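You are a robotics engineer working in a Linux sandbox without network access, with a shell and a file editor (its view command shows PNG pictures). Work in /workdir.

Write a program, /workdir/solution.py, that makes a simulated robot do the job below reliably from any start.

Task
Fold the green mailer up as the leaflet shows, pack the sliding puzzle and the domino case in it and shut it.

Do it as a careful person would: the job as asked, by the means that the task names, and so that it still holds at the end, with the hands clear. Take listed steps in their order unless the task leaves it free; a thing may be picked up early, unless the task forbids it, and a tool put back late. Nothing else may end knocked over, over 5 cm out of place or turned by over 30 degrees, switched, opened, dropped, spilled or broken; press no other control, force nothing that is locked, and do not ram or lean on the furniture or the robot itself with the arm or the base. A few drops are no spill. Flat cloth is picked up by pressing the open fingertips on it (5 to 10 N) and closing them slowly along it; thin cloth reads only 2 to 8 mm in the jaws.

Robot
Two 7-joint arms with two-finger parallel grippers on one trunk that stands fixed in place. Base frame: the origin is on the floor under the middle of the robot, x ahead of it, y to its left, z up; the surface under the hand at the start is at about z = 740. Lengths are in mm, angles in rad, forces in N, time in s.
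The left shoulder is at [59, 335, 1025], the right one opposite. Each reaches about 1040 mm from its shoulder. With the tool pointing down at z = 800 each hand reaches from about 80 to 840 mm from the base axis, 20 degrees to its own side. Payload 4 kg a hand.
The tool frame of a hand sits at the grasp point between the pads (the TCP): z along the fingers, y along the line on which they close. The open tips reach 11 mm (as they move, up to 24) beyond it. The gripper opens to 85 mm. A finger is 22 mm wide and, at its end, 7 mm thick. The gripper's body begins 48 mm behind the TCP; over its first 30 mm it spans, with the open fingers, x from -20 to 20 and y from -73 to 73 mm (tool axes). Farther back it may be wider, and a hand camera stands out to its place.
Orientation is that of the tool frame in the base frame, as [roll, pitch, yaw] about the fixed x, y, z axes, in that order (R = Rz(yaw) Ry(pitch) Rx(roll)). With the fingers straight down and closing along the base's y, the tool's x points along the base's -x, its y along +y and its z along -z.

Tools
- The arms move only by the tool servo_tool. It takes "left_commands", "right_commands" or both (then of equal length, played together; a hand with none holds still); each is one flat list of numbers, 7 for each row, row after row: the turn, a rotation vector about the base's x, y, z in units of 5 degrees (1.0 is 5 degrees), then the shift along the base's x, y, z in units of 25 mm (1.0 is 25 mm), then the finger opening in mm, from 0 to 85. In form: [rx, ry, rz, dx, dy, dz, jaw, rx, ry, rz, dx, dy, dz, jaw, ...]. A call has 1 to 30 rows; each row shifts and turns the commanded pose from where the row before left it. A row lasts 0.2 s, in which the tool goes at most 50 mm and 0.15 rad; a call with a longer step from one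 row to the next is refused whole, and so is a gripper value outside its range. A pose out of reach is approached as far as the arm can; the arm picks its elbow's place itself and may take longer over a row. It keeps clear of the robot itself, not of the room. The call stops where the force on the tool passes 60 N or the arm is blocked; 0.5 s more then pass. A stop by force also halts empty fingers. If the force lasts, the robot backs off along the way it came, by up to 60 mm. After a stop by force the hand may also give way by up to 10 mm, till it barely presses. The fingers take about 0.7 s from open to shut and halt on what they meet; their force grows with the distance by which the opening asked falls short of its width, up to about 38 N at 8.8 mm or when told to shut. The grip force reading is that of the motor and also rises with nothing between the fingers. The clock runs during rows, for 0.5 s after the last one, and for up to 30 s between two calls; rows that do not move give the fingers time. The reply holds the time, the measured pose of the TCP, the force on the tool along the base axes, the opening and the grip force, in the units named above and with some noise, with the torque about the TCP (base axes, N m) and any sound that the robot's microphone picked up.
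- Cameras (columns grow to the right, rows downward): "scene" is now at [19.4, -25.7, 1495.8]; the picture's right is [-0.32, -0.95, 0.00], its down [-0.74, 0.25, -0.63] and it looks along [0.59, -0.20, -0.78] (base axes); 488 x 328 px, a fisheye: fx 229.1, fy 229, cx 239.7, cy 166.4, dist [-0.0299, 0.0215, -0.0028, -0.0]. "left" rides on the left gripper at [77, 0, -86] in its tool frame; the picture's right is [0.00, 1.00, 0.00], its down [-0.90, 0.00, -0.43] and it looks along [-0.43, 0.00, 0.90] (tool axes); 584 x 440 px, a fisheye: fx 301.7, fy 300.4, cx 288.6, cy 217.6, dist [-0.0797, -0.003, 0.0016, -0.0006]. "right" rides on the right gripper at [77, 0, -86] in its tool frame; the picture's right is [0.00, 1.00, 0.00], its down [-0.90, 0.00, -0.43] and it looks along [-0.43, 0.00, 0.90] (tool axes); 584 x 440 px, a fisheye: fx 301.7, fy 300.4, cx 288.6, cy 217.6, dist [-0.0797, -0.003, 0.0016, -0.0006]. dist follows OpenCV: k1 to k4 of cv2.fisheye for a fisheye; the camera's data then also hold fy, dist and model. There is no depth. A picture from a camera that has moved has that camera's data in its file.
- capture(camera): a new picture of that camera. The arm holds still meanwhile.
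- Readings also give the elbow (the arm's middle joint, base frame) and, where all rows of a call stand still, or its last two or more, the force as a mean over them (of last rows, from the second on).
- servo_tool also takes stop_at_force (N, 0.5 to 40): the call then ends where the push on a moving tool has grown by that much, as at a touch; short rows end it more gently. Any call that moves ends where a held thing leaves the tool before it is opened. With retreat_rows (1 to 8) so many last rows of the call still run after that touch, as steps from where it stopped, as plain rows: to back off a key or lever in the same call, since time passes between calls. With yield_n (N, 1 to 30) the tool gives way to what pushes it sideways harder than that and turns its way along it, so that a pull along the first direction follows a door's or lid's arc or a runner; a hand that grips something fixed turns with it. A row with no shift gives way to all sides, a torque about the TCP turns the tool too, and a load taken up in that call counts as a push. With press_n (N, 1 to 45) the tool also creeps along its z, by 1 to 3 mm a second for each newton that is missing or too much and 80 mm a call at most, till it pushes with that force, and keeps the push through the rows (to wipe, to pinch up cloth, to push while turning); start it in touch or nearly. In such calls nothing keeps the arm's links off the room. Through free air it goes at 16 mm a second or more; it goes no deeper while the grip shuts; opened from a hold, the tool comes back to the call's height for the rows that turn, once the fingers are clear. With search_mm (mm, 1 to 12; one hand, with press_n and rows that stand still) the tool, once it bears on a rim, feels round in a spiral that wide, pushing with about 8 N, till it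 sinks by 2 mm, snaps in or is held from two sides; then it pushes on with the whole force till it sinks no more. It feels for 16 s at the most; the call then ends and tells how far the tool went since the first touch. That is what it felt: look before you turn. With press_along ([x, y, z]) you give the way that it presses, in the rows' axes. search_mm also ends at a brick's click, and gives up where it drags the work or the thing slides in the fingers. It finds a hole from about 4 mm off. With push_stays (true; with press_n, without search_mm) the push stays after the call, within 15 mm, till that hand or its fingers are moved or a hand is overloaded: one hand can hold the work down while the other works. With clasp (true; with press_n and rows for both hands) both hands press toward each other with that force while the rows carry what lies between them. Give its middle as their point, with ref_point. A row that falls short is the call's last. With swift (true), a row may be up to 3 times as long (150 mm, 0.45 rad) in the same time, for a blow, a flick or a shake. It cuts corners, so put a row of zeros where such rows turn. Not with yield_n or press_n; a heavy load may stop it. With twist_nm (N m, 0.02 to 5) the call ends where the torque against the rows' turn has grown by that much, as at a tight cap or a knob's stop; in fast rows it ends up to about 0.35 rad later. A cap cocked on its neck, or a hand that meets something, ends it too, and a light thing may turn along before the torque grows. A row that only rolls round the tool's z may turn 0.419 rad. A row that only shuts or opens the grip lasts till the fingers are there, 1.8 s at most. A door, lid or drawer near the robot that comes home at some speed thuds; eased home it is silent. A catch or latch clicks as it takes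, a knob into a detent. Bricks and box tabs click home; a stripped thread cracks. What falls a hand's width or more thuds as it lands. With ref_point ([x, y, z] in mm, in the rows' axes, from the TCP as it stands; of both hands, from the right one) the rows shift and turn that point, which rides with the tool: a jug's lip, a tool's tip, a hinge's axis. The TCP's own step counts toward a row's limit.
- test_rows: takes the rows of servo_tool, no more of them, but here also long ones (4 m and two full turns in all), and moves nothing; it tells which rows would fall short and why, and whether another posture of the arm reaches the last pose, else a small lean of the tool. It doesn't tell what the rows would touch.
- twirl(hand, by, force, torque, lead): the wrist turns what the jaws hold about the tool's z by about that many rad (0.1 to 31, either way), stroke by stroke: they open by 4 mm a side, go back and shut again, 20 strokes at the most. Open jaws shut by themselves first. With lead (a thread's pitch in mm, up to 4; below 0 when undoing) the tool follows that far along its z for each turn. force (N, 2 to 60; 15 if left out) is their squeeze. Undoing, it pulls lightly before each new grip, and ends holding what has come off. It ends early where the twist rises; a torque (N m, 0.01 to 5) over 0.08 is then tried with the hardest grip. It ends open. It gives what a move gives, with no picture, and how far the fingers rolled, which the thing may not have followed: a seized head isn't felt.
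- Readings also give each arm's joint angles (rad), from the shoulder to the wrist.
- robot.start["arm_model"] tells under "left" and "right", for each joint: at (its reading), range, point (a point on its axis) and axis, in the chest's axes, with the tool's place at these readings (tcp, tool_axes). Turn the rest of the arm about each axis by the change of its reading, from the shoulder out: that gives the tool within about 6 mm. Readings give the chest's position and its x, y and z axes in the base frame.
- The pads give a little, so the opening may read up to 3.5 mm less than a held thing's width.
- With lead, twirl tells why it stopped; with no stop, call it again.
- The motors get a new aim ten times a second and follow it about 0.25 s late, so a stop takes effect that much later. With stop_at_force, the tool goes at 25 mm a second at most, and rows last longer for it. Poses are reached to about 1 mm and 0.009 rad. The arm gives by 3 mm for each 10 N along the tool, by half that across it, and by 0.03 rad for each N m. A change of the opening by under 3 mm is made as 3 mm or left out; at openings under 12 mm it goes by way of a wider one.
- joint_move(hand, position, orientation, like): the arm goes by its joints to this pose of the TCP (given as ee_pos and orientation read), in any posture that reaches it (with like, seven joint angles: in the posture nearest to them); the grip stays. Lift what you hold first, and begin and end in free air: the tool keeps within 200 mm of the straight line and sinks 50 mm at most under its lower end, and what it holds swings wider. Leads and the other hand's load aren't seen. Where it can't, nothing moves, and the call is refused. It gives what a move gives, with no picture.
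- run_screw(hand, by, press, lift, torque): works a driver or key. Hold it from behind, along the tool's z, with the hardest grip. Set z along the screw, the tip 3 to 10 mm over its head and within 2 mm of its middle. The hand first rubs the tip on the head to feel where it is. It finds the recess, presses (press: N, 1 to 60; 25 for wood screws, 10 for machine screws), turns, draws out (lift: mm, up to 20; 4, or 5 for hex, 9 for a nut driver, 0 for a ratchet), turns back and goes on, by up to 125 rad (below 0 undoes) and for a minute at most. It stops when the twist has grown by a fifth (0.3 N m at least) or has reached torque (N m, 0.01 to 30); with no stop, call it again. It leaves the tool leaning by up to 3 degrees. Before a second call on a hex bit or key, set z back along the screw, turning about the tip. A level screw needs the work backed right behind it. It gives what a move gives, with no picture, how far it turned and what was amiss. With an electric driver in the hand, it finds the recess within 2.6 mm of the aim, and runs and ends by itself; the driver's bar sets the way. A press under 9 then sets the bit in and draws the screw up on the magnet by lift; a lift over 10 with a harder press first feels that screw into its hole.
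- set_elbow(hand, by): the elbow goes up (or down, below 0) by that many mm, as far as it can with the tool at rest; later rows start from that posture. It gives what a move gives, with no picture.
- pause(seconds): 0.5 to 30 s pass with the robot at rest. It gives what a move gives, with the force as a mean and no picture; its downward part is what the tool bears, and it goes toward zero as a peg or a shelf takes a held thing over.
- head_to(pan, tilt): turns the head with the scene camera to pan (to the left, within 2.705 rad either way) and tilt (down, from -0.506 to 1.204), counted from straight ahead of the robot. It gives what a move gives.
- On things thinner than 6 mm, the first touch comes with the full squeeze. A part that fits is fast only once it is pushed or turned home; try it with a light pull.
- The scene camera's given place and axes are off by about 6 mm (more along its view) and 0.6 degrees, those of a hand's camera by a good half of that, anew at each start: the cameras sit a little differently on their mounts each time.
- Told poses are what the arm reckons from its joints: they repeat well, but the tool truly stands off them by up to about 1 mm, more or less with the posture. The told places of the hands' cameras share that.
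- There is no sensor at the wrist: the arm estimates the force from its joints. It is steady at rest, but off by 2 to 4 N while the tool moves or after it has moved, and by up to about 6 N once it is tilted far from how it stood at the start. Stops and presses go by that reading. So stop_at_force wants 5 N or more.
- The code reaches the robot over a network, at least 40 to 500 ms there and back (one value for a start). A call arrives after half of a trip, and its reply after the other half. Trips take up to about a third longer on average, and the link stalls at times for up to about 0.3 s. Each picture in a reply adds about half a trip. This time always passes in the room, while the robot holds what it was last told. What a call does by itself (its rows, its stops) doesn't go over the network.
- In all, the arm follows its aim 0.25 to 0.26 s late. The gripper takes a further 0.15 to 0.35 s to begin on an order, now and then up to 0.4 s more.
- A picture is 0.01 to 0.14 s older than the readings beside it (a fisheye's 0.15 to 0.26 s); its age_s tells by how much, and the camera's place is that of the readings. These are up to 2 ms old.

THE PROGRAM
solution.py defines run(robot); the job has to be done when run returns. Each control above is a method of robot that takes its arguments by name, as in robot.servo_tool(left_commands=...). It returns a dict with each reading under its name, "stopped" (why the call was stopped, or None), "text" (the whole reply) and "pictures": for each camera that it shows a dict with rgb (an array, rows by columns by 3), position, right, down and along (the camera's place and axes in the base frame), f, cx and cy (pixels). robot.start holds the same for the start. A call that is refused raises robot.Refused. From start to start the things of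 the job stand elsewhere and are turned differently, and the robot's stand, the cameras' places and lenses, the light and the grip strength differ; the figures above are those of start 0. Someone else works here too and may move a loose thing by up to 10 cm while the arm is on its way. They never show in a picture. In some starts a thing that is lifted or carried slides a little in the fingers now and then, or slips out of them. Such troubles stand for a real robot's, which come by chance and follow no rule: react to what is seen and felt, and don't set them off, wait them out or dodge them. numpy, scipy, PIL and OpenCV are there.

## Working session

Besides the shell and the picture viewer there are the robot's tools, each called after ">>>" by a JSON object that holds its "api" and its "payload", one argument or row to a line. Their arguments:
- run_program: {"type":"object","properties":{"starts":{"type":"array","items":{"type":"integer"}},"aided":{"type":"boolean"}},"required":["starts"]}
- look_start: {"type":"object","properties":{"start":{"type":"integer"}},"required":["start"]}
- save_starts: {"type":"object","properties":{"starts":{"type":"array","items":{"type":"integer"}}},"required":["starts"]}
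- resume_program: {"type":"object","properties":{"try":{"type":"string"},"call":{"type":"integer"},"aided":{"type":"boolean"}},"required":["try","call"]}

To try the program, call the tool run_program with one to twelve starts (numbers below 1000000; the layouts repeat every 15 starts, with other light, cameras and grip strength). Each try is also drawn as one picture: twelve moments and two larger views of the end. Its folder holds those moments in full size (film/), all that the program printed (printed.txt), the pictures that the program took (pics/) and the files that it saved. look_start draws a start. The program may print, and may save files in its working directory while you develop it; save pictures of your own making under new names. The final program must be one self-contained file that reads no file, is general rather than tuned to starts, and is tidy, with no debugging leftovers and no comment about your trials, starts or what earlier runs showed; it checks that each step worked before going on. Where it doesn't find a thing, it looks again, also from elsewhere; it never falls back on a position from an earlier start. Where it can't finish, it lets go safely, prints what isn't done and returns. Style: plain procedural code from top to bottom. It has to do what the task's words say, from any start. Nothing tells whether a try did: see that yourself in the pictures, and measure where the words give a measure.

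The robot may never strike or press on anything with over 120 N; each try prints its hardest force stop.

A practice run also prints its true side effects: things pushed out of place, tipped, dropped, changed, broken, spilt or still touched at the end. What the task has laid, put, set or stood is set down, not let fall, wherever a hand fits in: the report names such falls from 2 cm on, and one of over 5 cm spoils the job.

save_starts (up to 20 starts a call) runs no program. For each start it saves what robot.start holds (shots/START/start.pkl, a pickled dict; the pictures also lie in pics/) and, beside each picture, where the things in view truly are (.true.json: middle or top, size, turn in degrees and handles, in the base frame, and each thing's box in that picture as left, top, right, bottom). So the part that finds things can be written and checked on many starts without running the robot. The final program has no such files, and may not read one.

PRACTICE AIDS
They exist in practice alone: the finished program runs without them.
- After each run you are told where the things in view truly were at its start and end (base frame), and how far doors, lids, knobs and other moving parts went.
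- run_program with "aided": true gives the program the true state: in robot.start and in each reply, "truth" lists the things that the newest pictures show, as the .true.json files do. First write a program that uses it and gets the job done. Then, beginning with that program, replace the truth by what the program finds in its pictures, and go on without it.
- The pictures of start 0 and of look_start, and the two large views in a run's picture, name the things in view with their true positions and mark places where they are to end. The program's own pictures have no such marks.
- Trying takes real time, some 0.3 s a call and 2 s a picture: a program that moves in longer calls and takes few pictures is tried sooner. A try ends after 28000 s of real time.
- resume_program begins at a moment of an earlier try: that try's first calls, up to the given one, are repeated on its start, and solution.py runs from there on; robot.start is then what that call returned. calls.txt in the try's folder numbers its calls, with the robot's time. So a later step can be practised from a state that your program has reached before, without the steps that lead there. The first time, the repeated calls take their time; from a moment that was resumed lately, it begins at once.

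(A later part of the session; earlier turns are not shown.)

>>> {"api": "run_program", "payload": {
  "starts": [0,2,3,5,6,12,14,7],
  "aided": true
}}

```text
start 0: the program ran to its end; ended at 1129 s after 451 calls; force stops 0; side effects: none; picture: runs/051_start0/film.png
truly, at the start (base frame, mm): green mailer middle [533.0, 84.0, 741.0], turned -123.0 degrees; sliding puzzle middle [554.0, -200.0, 754.0], turned 170.0 degrees; green mailer inside top [536.0, 82.0, 743.0], turned -123.0 degrees; domino case middle [528.0, -302.0, 754.0], turned 163.0 degrees; order board middle [540.0, -253.0, 742.0], turned 166.0 degrees; green mailer left front ear middle [521.0, 221.0, 741.0], turned to -0.0 degrees (shut 90.0, open 0.0); green mailer front wall middle [461.0, 131.0, 741.0], turned to 0.0 degrees (shut 90.0, open 0.0); green mailer left outer wall middle [598.0, 184.0, 741.0], turned to -0.0 degrees (shut 90.0, open 0.0); green mailer left wall top middle [617.0, 214.0, 741.0], turned to 0.0 degrees (shut 90.0, open 0.0); green mailer left inner wall middle [636.0, 242.0, 741.0], turned to 0.0 degrees (shut 90.0, open 0.0); green mailer right inner wall middle [430.0, -75.0, 741.0], turned to 0.0 degrees (shut 90.0, open 0.0); green mailer right back ear middle [544.0, -54.0, 741.0], turned to 0.0 degrees (shut 90.0, open 0.0); green mailer right lid wing middle [621.0, -93.0, 741.0], turned to 0.0 degrees (shut 90.0, open 0.0); green mailer right wall top middle [448.0, -46.0, 741.0], turned to 0.0 degrees (shut 90.0, open 0.0); green mailer left back ear middle [663.0, 129.0, 741.0], turned to 0.0 degrees (shut 90.0, open 0.0); green mailer right front ear middle [402.0, 39.0, 741.0], turned to -0.0 degrees (shut 90.0, open 0.0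)
truly, at the end (base frame, mm): green mailer middle [573.0, 158.0, 741.0], turned -89.0 degrees; order board middle [544.0, -254.0, 742.0], turned 165.0 degrees; green mailer right wall top middle [574.0, 73.0, 804.0], turned to 93.4 degrees (shut 90.0, open 0.0); green mailer left wall top middle [572.0, 243.0, 804.0], turned to 93.2 degrees (shut 90.0, open 0.0); green mailer right outer wall middle [574.0, 69.0, 773.0], turned to 89.6 degrees (shut 90.0, open 0.0); green mailer left outer wall middle [572.0, 246.0, 773.0], turned to 89.6 degrees (shut 90.0, open 0.0); green mailer right lid wing middle [574.0, 83.0, 780.0], turned to 94.6 degrees (shut 90.0, open 0.0); green mailer right inner wall middle [573.0, 76.0, 773.0], turned to 85.9 degrees (shut 90.0, open 0.0); green mailer left inner wall middle [572.0, 239.0, 773.0], turned to 86.1 degrees (shut 90.0, open 0.0); green mailer lid middle [573.0, 158.0, 803.0], turned to 90.6 degrees (shut 90.0, open 0.0); green mailer back wall middle [627.0, 158.0, 773.0], turned to 91.1 degrees (shut 90.0, open 0.0); green mailer tuck flap middle [521.0, 157.0, 773.0], turned to 89.0 degrees (shut 90.0, open 0.0); green mailer front wall middle [518.0, 157.0, 773.0], turned to 89.3 degrees (shut 90.0, open 0.0); orange t-shirt middle [811.0, -422.0, 776.0], its own corners (two of the hem, then the upper outer ends) [[816.0, -501.0, 745.0], [807.0, -429.0, 745.0], [909.0, -372.0, 745.0], [734.0, -476.0, 745.0]], the middle of its top edge [834.0, -338.0, 749.0], 21% lying open; laundry bin middle [820.0, -425.0, 782.0], turned 0.0 degrees
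truly, parts that move: green mailer left front ear turns from 90 (shut) to 0 (open) degrees: -0 at the start, -26.7 to 160.8 on the way, 89.5 at the end; green mailer front wall turns from 90 (shut) to 0 (open) degrees: 0 at the start, 0 to 146 on the way, 89.3 at the end; green mailer left outer wall turns from 90 (shut) to 0 (open) degrees: -0 at the start, -0 to 90.4 on the way, 89.6 at the end; green mailer left wall top turns from 90 (shut) to 0 (open) degrees: 0 at the start, -0.5 to 99.1 on the way, 93.2 at the end; green mailer left inner wall turns from 90 (shut) to 0 (open) degrees: 0 at the start, 0 to 106.5 on the way, 86.1 at the end; green mailer right inner wall turns from 90 (shut) to 0 (open) degrees: 0 at the start, -0.1 to 108.6 on the way, 85.9 at the end; green mailer right back ear turns from 90 (shut) to 0 (open) degrees: 0 at the start, -13.3 to 155.9 on the way, 89.5 at the end; green mailer right lid wing turns from 90 (shut) to 0 (open) degrees: 0 at the start, 0 to 164.4 on the way, 94.6 at the end
Trouble: the left wing doesn't stay folded

start 2: the program ran to its end; ended at 1213 s after 455 calls; force stops 0; side effects: none; picture: runs/051_start2/film.png
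truly, at the start (base frame, mm): green mailer middle [534.0, 79.0, 741.0], turned -69.0 degrees; sliding puzzle middle [510.0, -245.0, 754.0], turned -151.0 degrees; green mailer inside top [538.0, 80.0, 743.0], turned -69.0 degrees; domino case middle [554.0, -340.0, 754.0], turned -158.0 degrees; green mailer left front ear middle [416.0, 151.0, 741.0], turned to -0.0 degrees (shut 90.0, open 0.0); green mailer left outer wall middle [491.0, 191.0, 741.0], turned to -0.0 degrees (shut 90.0, open 0.0); green mailer left wall top middle [479.0, 224.0, 741.0], turned to 0.0 degrees (shut 90.0, open 0.0); green mailer left inner wall middle [467.0, 256.0, 741.0], turned to 0.0 degrees (shut 90.0, open 0.0); green mailer front wall middle [454.0, 48.0, 741.0], turned to 0.0 degrees (shut 90.0, open 0.0); order board middle [533.0, -295.0, 742.0], turned -155.0 degrees; green mailer left back ear middle [574.0, 211.0, 741.0], turned to 0.0 degrees (shut 90.0, open 0.0); green mailer back wall middle [614.0, 109.0, 741.0], turned to -0.0 degrees (shut 90.0, open 0.0); green mailer right front ear middle [494.0, -53.0, 741.0], turned to -0.0 degrees (shut 90.0, open 0.0); green mailer right inner wall middle [601.0, -98.0, 741.0], turned to 0.0 degrees (shut 90.0, open 0.0); green mailer right outer wall middle [577.0, -33.0, 741.0], turned to -0.0 degrees (shut 90.0, open 0.0); green mailer left lid wing middle [658.0, 233.0, 741.0], turned to 0.0 degrees (shut 90.0, open 0.0)
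truly, at the end (base frame, mm): green mailer middle [571.0, 159.0, 741.0], turned -86.0 degrees; green mailer left wall top middle [565.0, 244.0, 804.0], turned to 93.3 degrees (shut 90.0, open 0.0); green mailer right wall top middle [577.0, 74.0, 804.0], turned to 93.3 degrees (shut 90.0, open 0.0); green mailer left outer wall middle [565.0, 247.0, 773.0], turned to 89.6 degrees (shut 90.0, open 0.0); order board middle [533.0, -295.0, 742.0], turned -155.0 degrees; green mailer right outer wall middle [577.0, 70.0, 773.0], turned to 89.6 degrees (shut 90.0, open 0.0); green mailer left inner wall middle [565.0, 240.0, 773.0], turned to 86.0 degrees (shut 90.0, open 0.0); green mailer right inner wall middle [577.0, 77.0, 773.0], turned to 86.0 degrees (shut 90.0, open 0.0); green mailer right lid wing middle [577.0, 84.0, 779.0], turned to 95.6 degrees (shut 90.0, open 0.0); green mailer lid middle [571.0, 159.0, 802.0], turned to 91.5 degrees (shut 90.0, open 0.0); green mailer back wall middle [625.0, 162.0, 773.0], turned to 91.0 degrees (shut 90.0, open 0.0); green mailer tuck flap middle [519.0, 155.0, 772.0], turned to 88.1 degrees (shut 90.0, open 0.0); green mailer front wall middle [516.0, 155.0, 773.0], turned to 89.4 degrees (shut 90.0, open 0.0); orange t-shirt middle [811.0, -472.0, 776.0], its own corners (two of the hem, then the upper outer ends) [[816.0, -551.0, 745.0], [807.0, -479.0, 745.0], [909.0, -422.0, 745.0], [734.0, -526.0, 745.0]], the middle of its top edge [834.0, -388.0, 749.0], 21% lying open
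truly, parts that move: green mailer left front ear turns from 90 (shut) to 0 (open) degrees: -0 at the start, -25.1 to 161.1 on the way, 89.5 at the end; green mailer left outer wall turns from 90 (shut) to 0 (open) degrees: -0 at the start, -0 to 90.4 on the way, 89.6 at the end; green mailer left wall top turns from 90 (shut) to 0 (open) degrees: 0 at the start, -0.5 to 99 on the way, 93.3 at the end; green mailer left inner wall turns from 90 (shut) to 0 (open) degrees: 0 at the start, 0 to 108.1 on the way, 86 at the end; green mailer front wall turns from 90 (shut) to 0 (open) degrees: 0 at the start, 0 to 145.4 on the way, 89.4 at the end; green mailer left back ear turns from 90 (shut) to 0 (open) degrees: 0 at the start, -27.9 to 161.3 on the way, 89.5 at the end; green mailer back wall turns from 90 (shut) to 0 (open) degrees: -0 at the start, -0 to 146.9 on the way, 91 at the end; green mailer right front ear turns from 90 (shut) to 0 (open) degrees: -0 at the start, -25.1 to 165 on the way, 89.9 at the end
Trouble: the left wing doesn't stay folded

start 3: the program ran to its end; ended at 1282 s after 457 calls; force stops 0; side effects: none; picture: runs/051_start3/film.png
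truly, at the start (base frame, mm): green mailer middle [529.0, 142.0, 741.0], turned -67.0 degrees; sliding puzzle middle [551.0, -152.0, 754.0], turned 159.0 degrees; green mailer inside top [533.0, 144.0, 743.0], turned -67.0 degrees; domino case middle [505.0, -247.0, 754.0], turned 152.0 degrees; order board middle [527.0, -202.0, 742.0], turned 155.0 degrees; green mailer left outer wall middle [483.0, 253.0, 741.0], turned to -0.0 degrees (shut 90.0, open 0.0); green mailer left wall top middle [470.0, 285.0, 741.0], turned to 0.0 degrees (shut 90.0, open 0.0); green mailer left front ear middle [409.0, 210.0, 741.0], turned to -0.0 degrees (shut 90.0, open 0.0); green mailer left back ear middle [565.0, 275.0, 741.0], turned to 0.0 degrees (shut 90.0, open 0.0); green mailer left inner wall middle [456.0, 316.0, 741.0], turned to 0.0 degrees (shut 90.0, open 0.0); green mailer front wall middle [450.0, 109.0, 741.0], turned to 0.0 degrees (shut 90.0, open 0.0); green mailer back wall middle [609.0, 175.0, 741.0], turned to -0.0 degrees (shut 90.0, open 0.0); green mailer right inner wall middle [602.0, -32.0, 741.0], turned to 0.0 degrees (shut 90.0, open 0.0); green mailer left lid wing middle [648.0, 300.0, 741.0], turned to 0.0 degrees (shut 90.0, open 0.0); green mailer right front ear middle [493.0, 9.0, 741.0], turned to -0.0 degrees (shut 90.0, open 0.0); green mailer right wall top middle [589.0, -1.0, 741.0], turned to 0.0 degrees (shut 90.0, open 0.0)
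truly, at the end (base frame, mm): green mailer middle [575.0, 162.0, 741.0], turned -88.0 degrees; order board middle [525.0, -201.0, 742.0], turned 155.0 degrees; green mailer left wall top middle [572.0, 247.0, 804.0], turned to 93.5 degrees (shut 90.0, open 0.0); green mailer right wall top middle [577.0, 77.0, 804.0], turned to 93.5 degrees (shut 90.0, open 0.0); green mailer left outer wall middle [572.0, 251.0, 773.0], turned to 89.6 degrees (shut 90.0, open 0.0); green mailer left inner wall middle [572.0, 243.0, 773.0], turned to 85.8 degrees (shut 90.0, open 0.0); green mailer right outer wall middle [577.0, 74.0, 773.0], turned to 89.6 degrees (shut 90.0, open 0.0); green mailer right inner wall middle [577.0, 81.0, 773.0], turned to 85.8 degrees (shut 90.0, open 0.0); green mailer right lid wing middle [578.0, 87.0, 779.0], turned to 95.6 degrees (shut 90.0, open 0.0); green mailer lid middle [575.0, 162.0, 802.0], turned to 91.3 degrees (shut 90.0, open 0.0); green mailer back wall middle [628.0, 164.0, 773.0], turned to 91.1 degrees (shut 90.0, open 0.0); green mailer tuck flap middle [523.0, 160.0, 772.0], turned to 88.3 degrees (shut 90.0, open 0.0); green mailer front wall middle [520.0, 160.0, 773.0], turned to 89.3 degrees (shut 90.0, open 0.0); orange t-shirt middle [811.0, -422.0, 776.0], its own corners (two of the hem, then the upper outer ends) [[815.0, -501.0, 745.0], [807.0, -429.0, 745.0], [909.0, -373.0, 745.0], [734.0, -477.0, 745.0]], the middle of its top edge [833.0, -338.0, 749.0], 21% lying open; laundry bin middle [820.0, -425.0, 782.0], turned 0.0 degrees
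truly, parts that move: green mailer left outer wall turns from 90 (shut) to 0 (open) degrees: -0 at the start, -0 to 90.4 on the way, 89.6 at the end; green mailer left wall top turns from 90 (shut) to 0 (open) degrees: 0 at the start, -0.5 to 98.6 on the way, 93.5 at the end; green mailer left front ear turns from 90 (shut) to 0 (open) degrees: -0 at the start, -27.9 to 161.2 on the way, 89.5 at the end; green mailer left back ear turns from 90 (shut) to 0 (open) degrees: 0 at the start, -27.9 to 159.2 on the way, 89.5 at the end; green mailer left inner wall turns from 90 (shut) to 0 (open) degrees: 0 at the start, 0 to 103.3 on the way, 85.8 at the end; green mailer front wall turns from 90 (shut) to 0 (open) degrees: 0 at the start, 0 to 146.9 on the way, 89.3 at the end; green mailer back wall turns from 90 (shut) to 0 (open) degrees: -0 at the start, -0 to 146.9 on the way, 91.1 at the end; green mailer right inner wall turns from 90 (shut) to 0 (open) degrees: 0 at the start, -0.1 to 105.9 on the way, 85.8 at the end
Trouble: the left wing doesn't stay folded

start 5: the program ran to its end; ended at 103 s after 54 calls; force stops 0; side effects: none; picture: runs/051_start5/film.png
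truly, at the start (base frame, mm): green mailer middle [559.0, 70.0, 741.0], turned -116.0 degrees; sliding puzzle middle [611.0, -271.0, 754.0], turned 89.0 degrees; green mailer inside top [563.0, 68.0, 743.0], turned -116.0 degrees; domino case middle [506.0, -262.0, 754.0], turned 82.0 degrees; order board middle [556.0, -266.0, 742.0], turned 85.0 degrees; green mailer left front ear middle [531.0, 205.0, 741.0], turned to -0.0 degrees (shut 90.0, open 0.0); green mailer front wall middle [482.0, 107.0, 741.0], turned to 0.0 degrees (shut 90.0, open 0.0); green mailer left outer wall middle [612.0, 178.0, 741.0], turned to -0.0 degrees (shut 90.0, open 0.0); green mailer left wall top middle [627.0, 209.0, 741.0], turned to 0.0 degrees (shut 90.0, open 0.0); green mailer left inner wall middle [642.0, 240.0, 741.0], turned to 0.0 degrees (shut 90.0, open 0.0); green mailer left back ear middle [683.0, 131.0, 741.0], turned to 0.0 degrees (shut 90.0, open 0.0); green mailer right front ear middle [436.0, 9.0, 741.0], turned to -0.0 degrees (shut 90.0, open 0.0); green mailer back wall middle [637.0, 32.0, 741.0], turned to -0.0 degrees (shut 90.0, open 0.0); green mailer right outer wall middle [507.0, -38.0, 741.0], turned to -0.0 degrees (shut 90.0, open 0.0); green mailer right inner wall middle [477.0, -100.0, 741.0], turned to 0.0 degrees (shut 90.0, open 0.0); green mailer right wall top middle [492.0, -69.0, 741.0], turned to 0.0 degrees (shut 90.0, open 0.0)
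truly, at the end (base frame, mm): green mailer middle [562.0, 237.0, 742.0], turned -119.0 degrees; sliding puzzle middle [611.0, -271.0, 754.0], turned 89.0 degrees; green mailer inside top [566.0, 235.0, 743.0], turned -119.0 degrees; domino case middle [506.0, -262.0, 754.0], turned 82.0 degrees; green mailer left inner wall middle [655.0, 402.0, 742.0], turned to -0.0 degrees (shut 90.0, open 0.0); green mailer left wall top middle [638.0, 372.0, 742.0], turned to -0.0 degrees (shut 90.0, open 0.0); green mailer left back ear middle [689.0, 291.0, 742.0], turned to 0.0 degrees (shut 90.0, open 0.0); green mailer left outer wall middle [621.0, 342.0, 742.0], turned to 0.0 degrees (shut 90.0, open 0.0); green mailer left lid wing middle [760.0, 241.0, 742.0], turned to 0.0 degrees (shut 90.0, open 0.0); green mailer left front ear middle [542.0, 374.0, 742.0], turned to 0.0 degrees (shut 90.0, open 0.0); green mailer back wall middle [637.0, 195.0, 742.0], turned to -0.0 degrees (shut 90.0, open 0.0); green mailer lid middle [711.0, 154.0, 742.0], turned to 0.0 degrees (shut 90.0, open 0.0); green mailer front wall middle [487.0, 279.0, 742.0], turned to 0.0 degrees (shut 90.0, open 0.0); green mailer tuck flap middle [781.0, 114.0, 742.0], turned to 0.0 degrees (shut 90.0, open 0.0); green mailer right back ear middle [583.0, 101.0, 742.0], turned to 0.0 degrees (shut 90.0, open 0.0); mailer leaflet middle [969.0, 140.0, 873.0], turned -81.0 degrees
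truly, parts that move: green mailer left front ear turns from 90 (shut) to 0 (open) degrees: -0 at the start, -0 to -0 on the way, 0 at the end; green mailer front wall turns from 90 (shut) to 0 (open) degrees: 0 at the start, 0 to 0 on the way, 0 at the end; green mailer left outer wall turns from 90 (shut) to 0 (open) degrees: -0 at the start, -0 to -0 on the way, 0 at the end; green mailer left wall top turns from 90 (shut) to 0 (open) degrees: 0 at the start, 0 to 0 on the way, -0 at the end; green mailer left inner wall turns from 90 (shut) to 0 (open) degrees: 0 at the start, 0 to 0 on the way, -0 at the end; green mailer left back ear turns from 90 (shut) to 0 (open) degrees: 0 at the start, 0 to 0 on the way, 0 at the end; green mailer right front ear turns from 90 (shut) to 0 (open) degrees: -0 at the start, -0 to -0 on the way, 0 at the end; green mailer back wall turns from 90 (shut) to 0 (open) degrees: -0 at the start, -0 to -0 on the way, -0 at the end
Trouble: the left hand was stopped: out of reach
Trouble: the left hand was stopped: out of reach
Trouble: the left hand was stopped: out of reach
Not done start the back crease

start 6: the program ran to its end; ended at 1156 s after 419 calls; force stops 0; side effects: none; picture: runs/051_start6/film.png
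truly, at the start (base frame, mm): green mailer middle [618.0, 194.0, 741.0], turned -84.0 degrees; sliding puzzle middle [571.0, -150.0, 754.0], turned -158.0 degrees; green mailer inside top [622.0, 195.0, 743.0], turned -84.0 degrees; domino case middle [604.0, -250.0, 754.0], turned -165.0 degrees; green mailer front wall middle [533.0, 186.0, 741.0], turned to 0.0 degrees (shut 90.0, open 0.0); green mailer left front ear middle [523.0, 294.0, 741.0], turned to -0.0 degrees (shut 90.0, open 0.0); green mailer right front ear middle [544.0, 77.0, 741.0], turned to -0.0 degrees (shut 90.0, open 0.0); order board middle [589.0, -202.0, 742.0], turned -162.0 degrees; green mailer left outer wall middle [606.0, 314.0, 741.0], turned to -0.0 degrees (shut 90.0, open 0.0); green mailer right outer wall middle [630.0, 75.0, 741.0], turned to -0.0 degrees (shut 90.0, open 0.0); green mailer left wall top middle [603.0, 348.0, 741.0], turned to 0.0 degrees (shut 90.0, open 0.0); green mailer right wall top middle [633.0, 40.0, 741.0], turned to 0.0 degrees (shut 90.0, open 0.0); green mailer left inner wall middle [600.0, 382.0, 741.0], turned to 0.0 degrees (shut 90.0, open 0.0); green mailer right inner wall middle [636.0, 6.0, 741.0], turned to 0.0 degrees (shut 90.0, open 0.0); green mailer back wall middle [704.0, 202.0, 741.0], turned to -0.0 degrees (shut 90.0, open 0.0); green mailer left back ear middle [692.0, 311.0, 741.0], turned to 0.0 degrees (shut 90.0, open 0.0)
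truly, at the end (base frame, mm): green mailer middle [574.0, 158.0, 741.0], turned -89.0 degrees; order board middle [584.0, -202.0, 742.0], turned -160.0 degrees; green mailer left lid wing middle [576.0, 257.0, 821.0], turned to -19.6 degrees (shut 90.0, open 0.0); green mailer right wall top middle [575.0, 73.0, 804.0], turned to 93.5 degrees (shut 90.0, open 0.0); green mailer left outer wall middle [573.0, 247.0, 773.0], turned to 89.5 degrees (shut 90.0, open 0.0); green mailer right lid wing middle [572.0, 84.0, 791.0], turned to 96.4 degrees (shut 90.0, open 0.0); green mailer right outer wall middle [575.0, 70.0, 773.0], turned to 89.6 degrees (shut 90.0, open 0.0); green mailer left front ear middle [543.0, 243.0, 772.0], turned to 89.5 degrees (shut 90.0, open 0.0); green mailer right inner wall middle [575.0, 77.0, 773.0], turned to 85.9 degrees (shut 90.0, open 0.0); green mailer lid middle [575.0, 158.0, 813.0], turned to 79.5 degrees (shut 90.0, open 0.0); green mailer tuck flap middle [523.0, 158.0, 794.0], turned to 98.3 degrees (shut 90.0, open 0.0); green mailer back wall middle [628.0, 159.0, 773.0], turned to 91.0 degrees (shut 90.0, open 0.0); green mailer front wall middle [519.0, 158.0, 773.0], turned to 89.0 degrees (shut 90.0, open 0.0); orange t-shirt middle [861.0, -372.0, 776.0], its own corners (two of the hem, then the upper outer ends) [[866.0, -451.0, 745.0], [857.0, -379.0, 745.0], [959.0, -322.0, 745.0], [784.0, -426.0, 745.0]], the middle of its top edge [884.0, -288.0, 749.0], 21% lying open; laundry bin middle [870.0, -375.0, 782.0], turned 0.0 degrees
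truly, parts that move: green mailer front wall turns from 90 (shut) to 0 (open) degrees: 0 at the start, 0 to 144.5 on the way, 89 at the end; green mailer left front ear turns from 90 (shut) to 0 (open) degrees: -0 at the start, -22.5 to 164 on the way, 89.5 at the end; green mailer right front ear turns from 90 (shut) to 0 (open) degrees: -0 at the start, -22.5 to 164.9 on the way, 89.6 at the end; green mailer left outer wall turns from 90 (shut) to 0 (open) degrees: -0 at the start, -0 to 90.4 on the way, 89.5 at the end; green mailer right outer wall turns from 90 (shut) to 0 (open) degrees: -0 at the start, -0 to 90.5 on the way, 89.6 at the end; green mailer left wall top turns from 90 (shut) to 0 (open) degrees: 0 at the start, -0.4 to 98.9 on the way, 93.9 at the end; green mailer right wall top turns from 90 (shut) to 0 (open) degrees: 0 at the start, 0 to 94.9 on the way, 93.5 at the end; green mailer left inner wall turns from 90 (shut) to 0 (open) degrees: 0 at the start, 0 to 108 on the way, 85.5 at the end

start 12: the program ran to its end; ended at 942 s after 389 calls; force stops 0; side effects: none; picture: runs/051_start12/film.png
truly, at the start (base frame, mm): green mailer middle [545.0, 236.0, 741.0], turned -81.0 degrees; sliding puzzle middle [526.0, -179.0, 754.0], turned 21.0 degrees; green mailer inside top [549.0, 236.0, 743.0], turned -81.0 degrees; domino case middle [495.0, -79.0, 754.0], turned 14.0 degrees; green mailer left outer wall middle [525.0, 354.0, 741.0], turned to -0.0 degrees (shut 90.0, open 0.0); green mailer left front ear middle [443.0, 329.0, 741.0], turned to -0.0 degrees (shut 90.0, open 0.0); green mailer left wall top middle [519.0, 388.0, 741.0], turned to 0.0 degrees (shut 90.0, open 0.0); green mailer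 front wall middle [460.0, 221.0, 741.0], turned to 0.0 degrees (shut 90.0, open 0.0); green mailer left inner wall middle [514.0, 422.0, 741.0], turned to 0.0 degrees (shut 90.0, open 0.0); green mailer left back ear middle [610.0, 357.0, 741.0], turned to 0.0 degrees (shut 90.0, open 0.0); green mailer back wall middle [630.0, 250.0, 741.0], turned to -0.0 degrees (shut 90.0, open 0.0); green mailer left lid wing middle [697.0, 363.0, 741.0], turned to 0.0 degrees (shut 90.0, open 0.0); green mailer right front ear middle [479.0, 114.0, 741.0], turned to -0.0 degrees (shut 90.0, open 0.0); green mailer right outer wall middle [564.0, 117.0, 741.0], turned to -0.0 degrees (shut 90.0, open 0.0); green mailer lid middle [713.0, 264.0, 741.0], turned to -0.0 degrees (shut 90.0, open 0.0); green mailer right back ear middle [646.0, 142.0, 741.0], turned to 0.0 degrees (shut 90.0, open 0.0)
truly, at the end (base frame, mm): green mailer middle [574.0, 156.0, 741.0], turned -90.0 degrees; green mailer left lid wing middle [576.0, 255.0, 821.0], turned to -19.5 degrees (shut 90.0, open 0.0); order board middle [510.0, -127.0, 742.0], turned 17.0 degrees; green mailer right wall top middle [575.0, 71.0, 804.0], turned to 92.7 degrees (shut 90.0, open 0.0); green mailer left outer wall middle [574.0, 245.0, 773.0], turned to 89.5 degrees (shut 90.0, open 0.0); green mailer right lid wing middle [572.0, 81.0, 791.0], turned to 94.3 degrees (shut 90.0, open 0.0); green mailer right outer wall middle [575.0, 68.0, 773.0], turned to 89.6 degrees (shut 90.0, open 0.0); green mailer left front ear middle [543.0, 241.0, 772.0], turned to 89.5 degrees (shut 90.0, open 0.0); green mailer right inner wall middle [575.0, 75.0, 773.0], turned to 86.6 degrees (shut 90.0, open 0.0); green mailer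 lid middle [575.0, 156.0, 813.0], turned to 79.2 degrees (shut 90.0, open 0.0); orange t-shirt middle [811.0, -322.0, 776.0], its own corners (two of the hem, then the upper outer ends) [[815.0, -401.0, 745.0], [807.0, -329.0, 745.0], [909.0, -272.0, 745.0], [734.0, -376.0, 745.0]], the middle of its top edge [834.0, -238.0, 749.0], 21% lying open; green mailer tuck flap middle [523.0, 156.0, 794.0], turned to 98.4 degrees (shut 90.0, open 0.0); green mailer back wall middle [628.0, 156.0, 773.0], turned to 91.0 degrees (shut 90.0, open 0.0); laundry bin middle [820.0, -325.0, 782.0], turned 0.0 degrees; green mailer front wall middle [519.0, 156.0, 773.0], turned to 89.0 degrees (shut 90.0, open 0.0)
truly, parts that move: green mailer left outer wall turns from 90 (shut) to 0 (open) degrees: -0 at the start, -0 to 90.4 on the way, 89.5 at the end; green mailer left front ear turns from 90 (shut) to 0 (open) degrees: -0 at the start, -27.9 to 162.2 on the way, 89.5 at the end; green mailer left wall top turns from 90 (shut) to 0 (open) degrees: 0 at the start, -0.4 to 98.8 on the way, 93.7 at the end; green mailer front wall turns from 90 (shut) to 0 (open) degrees: 0 at the start, 0 to 147 on the way, 89 at the end; green mailer left inner wall turns from 90 (shut) to 0 (open) degrees: 0 at the start, 0 to 106.8 on the way, 85.6 at the end; green mailer left back ear turns from 90 (shut) to 0 (open) degrees: 0 at the start, -27.5 to 160 on the way, 89.5 at the end; green mailer back wall turns from 90 (shut) to 0 (open) degrees: -0 at the start, -0 to 146.2 on the way, 91 at the end; green mailer left lid wing turns from 90 (shut) to 0 (open) degrees: 0 at the start, -25.5 to 1.3 on the way, -19.5 at the end

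start 14: the program ran to its end; ended at 81 s after 43 calls; force stops 0; side effects: none; picture: runs/051_start14/film.png
truly, at the start (base frame, mm): green mailer middle [592.0, 217.0, 741.0], turned -112.0 degrees; sliding puzzle middle [663.0, -59.0, 754.0], turned 158.0 degrees; green mailer inside top [596.0, 216.0, 743.0], turned -112.0 degrees; domino case middle [617.0, -153.0, 754.0], turned 151.0 degrees; green mailer left front ear middle [554.0, 350.0, 741.0], turned to -0.0 degrees (shut 90.0, open 0.0); green mailer front wall middle [512.0, 249.0, 741.0], turned to 0.0 degrees (shut 90.0, open 0.0); order board middle [639.0, -108.0, 742.0], turned 154.0 degrees; green mailer left outer wall middle [637.0, 328.0, 741.0], turned to -0.0 degrees (shut 90.0, open 0.0); green mailer left wall top middle [650.0, 361.0, 741.0], turned to 0.0 degrees (shut 90.0, open 0.0); green mailer left inner wall middle [662.0, 393.0, 741.0], turned to 0.0 degrees (shut 90.0, open 0.0); green mailer left back ear middle [711.0, 287.0, 741.0], turned to 0.0 degrees (shut 90.0, open 0.0); green mailer right front ear middle [473.0, 148.0, 741.0], turned to -0.0 degrees (shut 90.0, open 0.0); green mailer right inner wall middle [521.0, 42.0, 741.0], turned to 0.0 degrees (shut 90.0, open 0.0); green mailer back wall middle [672.0, 185.0, 741.0], turned to -0.0 degrees (shut 90.0, open 0.0); green mailer right outer wall middle [547.0, 106.0, 741.0], turned to -0.0 degrees (shut 90.0, open 0.0); green mailer right wall top middle [534.0, 73.0, 741.0], turned to 0.0 degrees (shut 90.0, open 0.0)
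truly, at the end (base frame, mm): green mailer middle [592.0, 217.0, 741.0], turned -112.0 degrees; sliding puzzle middle [663.0, -59.0, 754.0], turned 158.0 degrees; green mailer inside top [596.0, 216.0, 743.0], turned -112.0 degrees; domino case middle [617.0, -153.0, 754.0], turned 151.0 degrees; green mailer left inner wall middle [662.0, 393.0, 741.0], turned to 0.0 degrees (shut 90.0, open 0.0); green mailer left wall top middle [650.0, 361.0, 741.0], turned to 0.0 degrees (shut 90.0, open 0.0); green mailer left back ear middle [711.0, 287.0, 741.0], turned to 0.0 degrees (shut 90.0, open 0.0); green mailer left outer wall middle [637.0, 328.0, 741.0], turned to -0.0 degrees (shut 90.0, open 0.0); green mailer left lid wing middle [788.0, 246.0, 741.0], turned to 0.0 degrees (shut 90.0, open 0.0); green mailer left front ear middle [554.0, 350.0, 741.0], turned to -0.0 degrees (shut 90.0, open 0.0); green mailer back wall middle [672.0, 185.0, 741.0], turned to -0.0 degrees (shut 90.0, open 0.0); green mailer lid middle [750.0, 154.0, 741.0], turned to -0.0 degrees (shut 90.0, open 0.0); green mailer front wall middle [512.0, 249.0, 741.0], turned to 0.0 degrees (shut 90.0, open 0.0); mailer leaflet middle [1008.0, 313.0, 873.0], turned -81.0 degrees; green mailer tuck flap middle [825.0, 123.0, 741.0], turned to -0.0 degrees (shut 90.0, open 0.0); green mailer right back ear middle [630.0, 84.0, 741.0], turned to 0.0 degrees (shut 90.0, open 0.0)
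truly, parts that move: green mailer left front ear turns from 90 (shut) to 0 (open) degrees: -0 at the start, -0 to -0 on the way, -0 at the end; green mailer front wall turns from 90 (shut) to 0 (open) degrees: 0 at the start, 0 to 0 on the way, 0 at the end; green mailer left outer wall turns from 90 (shut) to 0 (open) degrees: -0 at the start, -0 to -0 on the way, -0 at the end; green mailer left wall top turns from 90 (shut) to 0 (open) degrees: 0 at the start, 0 to 0 on the way, 0 at the end; green mailer left inner wall turns from 90 (shut) to 0 (open) degrees: 0 at the start, 0 to 0 on the way, 0 at the end; green mailer left back ear turns from 90 (shut) to 0 (open) degrees: 0 at the start, 0 to 0 on the way, 0 at the end; green mailer right front ear turns from 90 (shut) to 0 (open) degrees: -0 at the start, -0 to -0 on the way, -0 at the end; green mailer right inner wall turns from 90 (shut) to 0 (open) degrees: 0 at the start, 0 to 0 on the way, 0 at the end
Trouble: the left hand was stopped: out of reach
Trouble: the left hand was stopped: out of reach
Trouble: the left hand was stopped: out of reach
Not done start the back crease

start 7: the program ran to its end; ended at 953 s after 404 calls; force stops 0; side effects: none; picture: runs/051_start7/film.png
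truly, at the start (base frame, mm): green mailer middle [541.0, 113.0, 741.0], turned -112.0 degrees; sliding puzzle middle [622.0, -147.0, 754.0], turned 113.0 degrees; green mailer inside top [545.0, 111.0, 743.0], turned -112.0 degrees; domino case middle [523.0, -182.0, 754.0], turned 106.0 degrees; order board middle [570.0, -165.0, 742.0], turned 109.0 degrees; green mailer right inner wall middle [471.0, -63.0, 741.0], turned to 0.0 degrees (shut 90.0, open 0.0); green mailer right wall top middle [484.0, -31.0, 741.0], turned to 0.0 degrees (shut 90.0, open 0.0); green mailer right back ear middle [579.0, -20.0, 741.0], turned to 0.0 degrees (shut 90.0, open 0.0); green mailer right outer wall middle [497.0, 1.0, 741.0], turned to -0.0 degrees (shut 90.0, open 0.0); green mailer front wall middle [462.0, 144.0, 741.0], turned to 0.0 degrees (shut 90.0, open 0.0); green mailer right lid wing middle [663.0, -44.0, 741.0], turned to 0.0 degrees (shut 90.0, open 0.0); green mailer left front ear middle [503.0, 245.0, 741.0], turned to -0.0 degrees (shut 90.0, open 0.0); green mailer right front ear middle [422.0, 43.0, 741.0], turned to -0.0 degrees (shut 90.0, open 0.0); green mailer left outer wall middle [586.0, 224.0, 741.0], turned to -0.0 degrees (shut 90.0, open 0.0); green mailer left wall top middle [599.0, 256.0, 741.0], turned to 0.0 degrees (shut 90.0, open 0.0); green mailer left inner wall middle [612.0, 288.0, 741.0], turned to 0.0 degrees (shut 90.0, open 0.0)
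truly, at the end (base frame, mm): green mailer middle [574.0, 159.0, 742.0], turned -90.0 degrees; order board middle [570.0, -165.0, 742.0], turned 109.0 degrees; green mailer left lid wing middle [575.0, 258.0, 820.0], turned to -18.8 degrees (shut 90.0, open 0.0); green mailer right wall top middle [574.0, 73.0, 804.0], turned to 91.8 degrees (shut 90.0, open 0.0); green mailer left outer wall middle [573.0, 247.0, 773.0], turned to 89.5 degrees (shut 90.0, open 0.0); green mailer right lid wing middle [571.0, 83.0, 790.0], turned to 94.6 degrees (shut 90.0, open 0.0); green mailer left front ear middle [542.0, 244.0, 772.0], turned to 89.5 degrees (shut 90.0, open 0.0); green mailer right outer wall middle [574.0, 70.0, 773.0], turned to 89.6 degrees (shut 90.0, open 0.0); green mailer right inner wall middle [574.0, 77.0, 773.0], turned to 87.5 degrees (shut 90.0, open 0.0); green mailer lid middle [575.0, 159.0, 813.0], turned to 80.0 degrees (shut 90.0, open 0.0); green mailer tuck flap middle [522.0, 158.0, 793.0], turned to 97.9 degrees (shut 90.0, open 0.0); green mailer back wall middle [628.0, 159.0, 773.0], turned to 91.0 degrees (shut 90.0, open 0.0); green mailer front wall middle [519.0, 158.0, 773.0], turned to 88.9 degrees (shut 90.0, open 0.0); orange t-shirt middle [811.0, -372.0, 776.0], its own corners (two of the hem, then the upper outer ends) [[815.0, -451.0, 745.0], [807.0, -379.0, 745.0], [909.0, -323.0, 745.0], [734.0, -427.0, 745.0]], the middle of its top edge [833.0, -288.0, 749.0], 21% lying open; laundry bin middle [820.0, -375.0, 782.0], turned 0.0 degrees
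truly, parts that move: green mailer right inner wall turns from 90 (shut) to 0 (open) degrees: 0 at the start, -0.1 to 109.7 on the way, 87.5 at the end; green mailer right wall top turns from 90 (shut) to 0 (open) degrees: 0 at the start, 0 to 93.1 on the way, 91.8 at the end; green mailer right back ear turns from 90 (shut) to 0 (open) degrees: 0 at the start, -13.2 to 159 on the way, 89.5 at the end; green mailer right outer wall turns from 90 (shut) to 0 (open) degrees: -0 at the start, -0 to 90.5 on the way, 89.6 at the end; green mailer front wall turns from 90 (shut) to 0 (open) degrees: 0 at the start, 0 to 144.7 on the way, 88.9 at the end; green mailer right lid wing turns from 90 (shut) to 0 (open) degrees: 0 at the start, 0 to 164.8 on the way, 94.6 at the end; green mailer left front ear turns from 90 (shut) to 0 (open) degrees: -0 at the start, -23 to 162.1 on the way, 89.5 at the end; green mailer right front ear turns from 90 (shut) to 0 (open) degrees: -0 at the start, -23 to 165.4 on the way, 89.7 at the end
```

```bash
cd /workdir; python3 terse.py 051_start0 051_start12 051_start5 051_start14 | cut -c1-420
```

```text
##### runs/051_start0

[0  and the items 0s]
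[22 he back crease 38s]  24:view_from 532,84,-123  35:view_from 535,240,-126  42:view_from 451,201,-82  48:view_from 432,179,-67  57:view_from 483,198,-66  75:start_bac 480,200,-66
[75  the back wall 145s]  97:view_from 481,199,-66
[97 the front wall 207s]  116:view_from 487,201,-64
[116  the left ears 267s]  122:hold 486,203,-64  128:carry 436,197,-90  144:fold_ears 436,196,-90
[144 the right ears 334s]  152:hold 433,198,-90  171:fold_ears 434,200,-90
[171  the back wall 403s]
[178 ight side wall 419s]
    [189]   ! roll_wall stopped in row 7 (right hand): the held thing left the tool; the commanded pose is now the measured one
    [191]   ! roll_wall stopped in row 8 (right hand): the held thing left the tool; the commanded pose is now the measured one  CLICK  CLICK  205:fold_side 437,200,-88
[215 left side wall 492s]  223:hold 437,201,-89  237:carry 540,148,-90
    [242]   ! roll_wall stopped in row 7 (left hand): the held thing left the tool; the commanded pose is now the measured one
    [245]   ! bear_down stopped in row 2 (left hand): the held thing left the tool; the commanded pose is now the measured one  CLICK  CLICK  256:fold_side 539,147,-90
[265 sliding puzzle 624s]  268:carry 491,197,-90  282:carry_in 491,196,-90  292:in_box 491,200,-90  298:in_box 491,200,-90
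[300 he domino case 687s]  311:carry_in 491,196,-90  321:in_box 492,199,-90
[323  the left wing 726s]  329:hold 489,200,-90  335:carry 576,156,-90  344:fold_wing 574,156,-90  353:fold_wing 574,156,-90  362:fold_wing 574,156,-90
    [362] TROUBLE the left wing doesn't stay folded ['attempt:1304', 'fold_wing:1188']
    [362] left [-0.853, 0.911, -1.449, 1.578, 0.691, 1.318, 2.531] [514.1 306.3 940.  180.1  -0.   15.    0. ]
    [362] right [0.344, 1.045, -0.682, 1.276, 0.482, 0.777, -2.56] [520.4 138.  770.  -90.    0.  -18.    0. ]  374:view_from 575,157,-90  380:hold 573,160,-90  392:fold_wing 573,155,-90
[392 the right wing 956s]  400:hold 572,156,-90  412:fold_wing 573,159,-90
[412 shut the lid 1025s]  417:steady_ma 573,159,-90  432:close_mai 575,160,-90  443:shut_lid 574,157,-89
[446 lear the hands 1104s]
    [451] end [573.6 157.3] -89.4 err [0.7 0.5] -0.4 fw=89 bw=92/91 lid=92/91 tuck=90 lfe=92/90 lbe=93 low=88/90 lwt=91/93 liw=90/86 lw=94/94 rfe=92 rbe=92 row=89/90 rwt=91/93 riw=90/86 rw=95/95
##### runs/051_start12

[0  and the items 0s]
[22 he back crease 55s]  24:view_from 545,236,-81  30:view_from 528,213,-67  40:view_from 483,220,-68  58:start_bac 483,219,-68
[58  the back wall 122s]  81:view_from 482,219,-68
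[81 the front wall 187s]  100:view_from 488,221,-67
[100  the left ears 246s]  106:hold 487,224,-67  112:carry 436,216,-90  128:fold_ears 434,215,-90
[128 the right ears 314s]  136:hold 436,216,-90  155:fold_ears 436,217,-90
[155  the back wall 382s]
[162 ight side wall 398s]
    [175]   ! roll_wall stopped in row 7 (right hand): the held thing left the tool; the commanded pose is now the measured one  CLICK  CLICK  189:fold_side 443,219,-88 <<True [-2.2, 0.4, 1.1]  tilt>>
[199 left side wall 470s]  207:hold 443,221,-89  221:carry 540,146,-90
    [228]   ! roll_wall stopped in row 9 (left hand): the held thing left the tool; the commanded pose is now the measured one  CLICK  CLICK  240:fold_side 540,148,-90
[249 sliding puzzle 602s]  252:carry 490,197,-90  266:carry_in 490,197,-90  276:in_box 492,198,-90  282:in_box 492,199,-90
[284 he domino case 663s]  290:ITEM domino 0.94 [-2.6, 4.0, 0.0] z754.0 t0  296:carry_in 490,197,-90  307:in_box 492,198,-90
[309  the left wing 712s]  315:hold 489,201,-90 <<True [-3.8, -0.6, 0.2] >>  321:carry 576,156,-90  330:fold_wing 575,156,-90
[330 the right wing 781s]  338:hold 575,156,-90 <<True [0.2, 0.8, -0.2] lw=94/-9>>  350:fold_wing 576,155,-91
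[350 shut the lid 848s]  355:steady_ma 576,157,-90 <<True [-0.6, 1.3, -0.5] lw=94/-9>>  370:close_mai 577,157,-90 <<True [-1.1, 0.9, -0.0] lw=94/-9>>  381:shut_lid 576,152,-90 <<True [4.4, 1.7, 0.3] lid=90/79 tuck=88/98 lw=94/-20>>
[384 lear the hands 928s]
    [389] end [575.7 151.6] -89.7 err [4.4 1.7] 0.3 fw=89 bw=92 lid=90/79 tuck=88/98 lfe=92/90 lbe=92 low=90 lwt=90/94 liw=90/86 lw=94/-20 rfe=92 rbe=92 row=93/90 rwt=91/93 riw=90/87 rw=96/94
##### runs/051_start5

[0  and the items 0s]
[22 he back crease 52s]  24:view_from 558,69,-116  35:view_from 561,237,-119
    [36]   ! swivel left hand out of reach, approached as far as the arm can: row 6 (row 6: joint 7 at its end (1 is at the should
    [36] TROUBLE the left hand was stopped: out of reach ['attempt:1304', 'start_back_crease:707', 'slide_to_edge:685', 'swivel:663', 'move:239']
    [36] left [-0.396, 1.353, -1.566, 0.801, 1.407, 1.721, 3.065] [715.1 371.6 841.1 160.6   0.2   0.2   0. ]
    [36] right [-0.372, 0.428, -0.813, 1.576, 0.319, 1.276, 2.651] [ 480. -250. 1000.  180.    0.    0.   85.]
    [38]   ! let_go left hand out of reach, approached as far as the arm can: row 2 (row 2: joint 7 at its end (1 is at the should
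    [42]   ! park left hand out of reach, approached as far as the arm can: row 1 (row 1: joint 7 at its end (1 is at the should
    [42] TROUBLE the left hand was stopped: out of reach ['attempt:1302', 'clear_hands:1284', 'park:316', 'move:239']
    [42] left [-0.377, 1.372, -1.758, 0.764, 1.562, 1.841, 3.065] [713.7 373.3 871.3 161.1   0.1   0.2  12. ]
    [42] right [-0.377, 0.38, -0.834, 1.401, 0.279, 1.48, 2.697] [ 479.5 -250.9 1069.7  180.    -0.    -0.1   85. ]
    [44]   ! let_go left hand out of reach, approached as far as the arm can: row 1 (row 1: joint 7 at its end (1 is at the should
    [48]   ! park left hand out of reach, approached as far as the arm can: row 1 (row 1: joint 7 at its end (1 is at the should
    [48] TROUBLE the left hand was stopped: out of reach ['attempt:1302', 'clear_hands:1284', 'park:316', 'move:239']
    [48] left [-0.375, 1.344, -1.752, 0.744, 1.545, 1.857, 3.065] [712.6 375.5 887.2 161.9  -0.    0.2  24. ]
    [48] right [-0.34, 0.372, -0.838, 1.183, 0.274, 1.696, 2.716] [ 478.5 -251.4 1140.3  180.    -0.    -0.1   85. ]
    [50]   ! let_go left hand out of reach, approached as far as the arm can: row 1 (row 1: joint 7 at its end (1 is at the should
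    [53] GAVE UP
    [54] end [561. 237.] -118.9 err [ 0.5 -0.9] 0.1
##### runs/051_start14

[0  and the items 0s]
[22 he back crease 54s]  24:view_from 592,217,-112
    [25]   ! swivel left hand out of reach, approached as far as the arm can: row 6 (row 6: joint 7 at its end (1 is at the should
    [25] TROUBLE the left hand was stopped: out of reach ['attempt:1304', 'start_back_crease:707', 'slide_to_edge:685', 'swivel:663', 'move:239']
    [25] left [-0.347, 1.429, -1.794, 0.75, 1.635, 1.827, 3.063] [723.6 362.8 842.9 161.    0.    0.1   0. ]
    [25] right [-0.281, 0.398, -0.67, 1.571, 0.255, 1.265, 2.712] [ 480. -250. 1000.  180.    0.    0.   85.]
    [27]   ! let_go left hand out of reach, approached as far as the arm can: row 1 (row 1: joint 7 at its end (1 is at the should
    [31]   ! park left hand out of reach, approached as far as the arm can: row 1 (row 1: joint 7 at its end (1 is at the should
    [31] TROUBLE the left hand was stopped: out of reach ['attempt:1302', 'clear_hands:1284', 'park:316', 'move:239']
    [31] left [-0.349, 1.381, -1.733, 0.726, 1.564, 1.82, 3.061] [722.4 365.9 859.9 162.    0.    0.   12. ]
    [31] right [-0.284, 0.354, -0.686, 1.396, 0.223, 1.471, 2.749] [ 480.8 -249.6 1070.   180.     0.1    0.1   85. ]
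    [33]   ! let_go left hand out of reach, approached as far as the arm can: row 1 (row 1: joint 7 at its end (1 is at the should
    [37]   ! park left hand out of reach, approached as far as the arm can: row 1 (row 1: joint 7 at its end (1 is at the should
    [37] TROUBLE the left hand was stopped: out of reach ['attempt:1302', 'clear_hands:1284', 'park:316', 'move:239']
    [37] left [-0.344, 1.356, -1.73, 0.703, 1.55, 1.838, 3.067] [721.1 367.  876.1 162.4   0.    0.1  24.2]
    [37] right [-0.253, 0.349, -0.691, 1.175, 0.222, 1.691, 2.763] [ 480.7 -250.6 1139.9  180.     0.1   -0.    85. ]
    [39]   ! let_go left hand out of reach, approached as far as the arm can: row 1 (row 1: joint 7 at its end (1 is at the should
    [42] GAVE UP
    [43] end [591.5 216.9] -112.5 err [ 0.3 -0.5] -0.5
```

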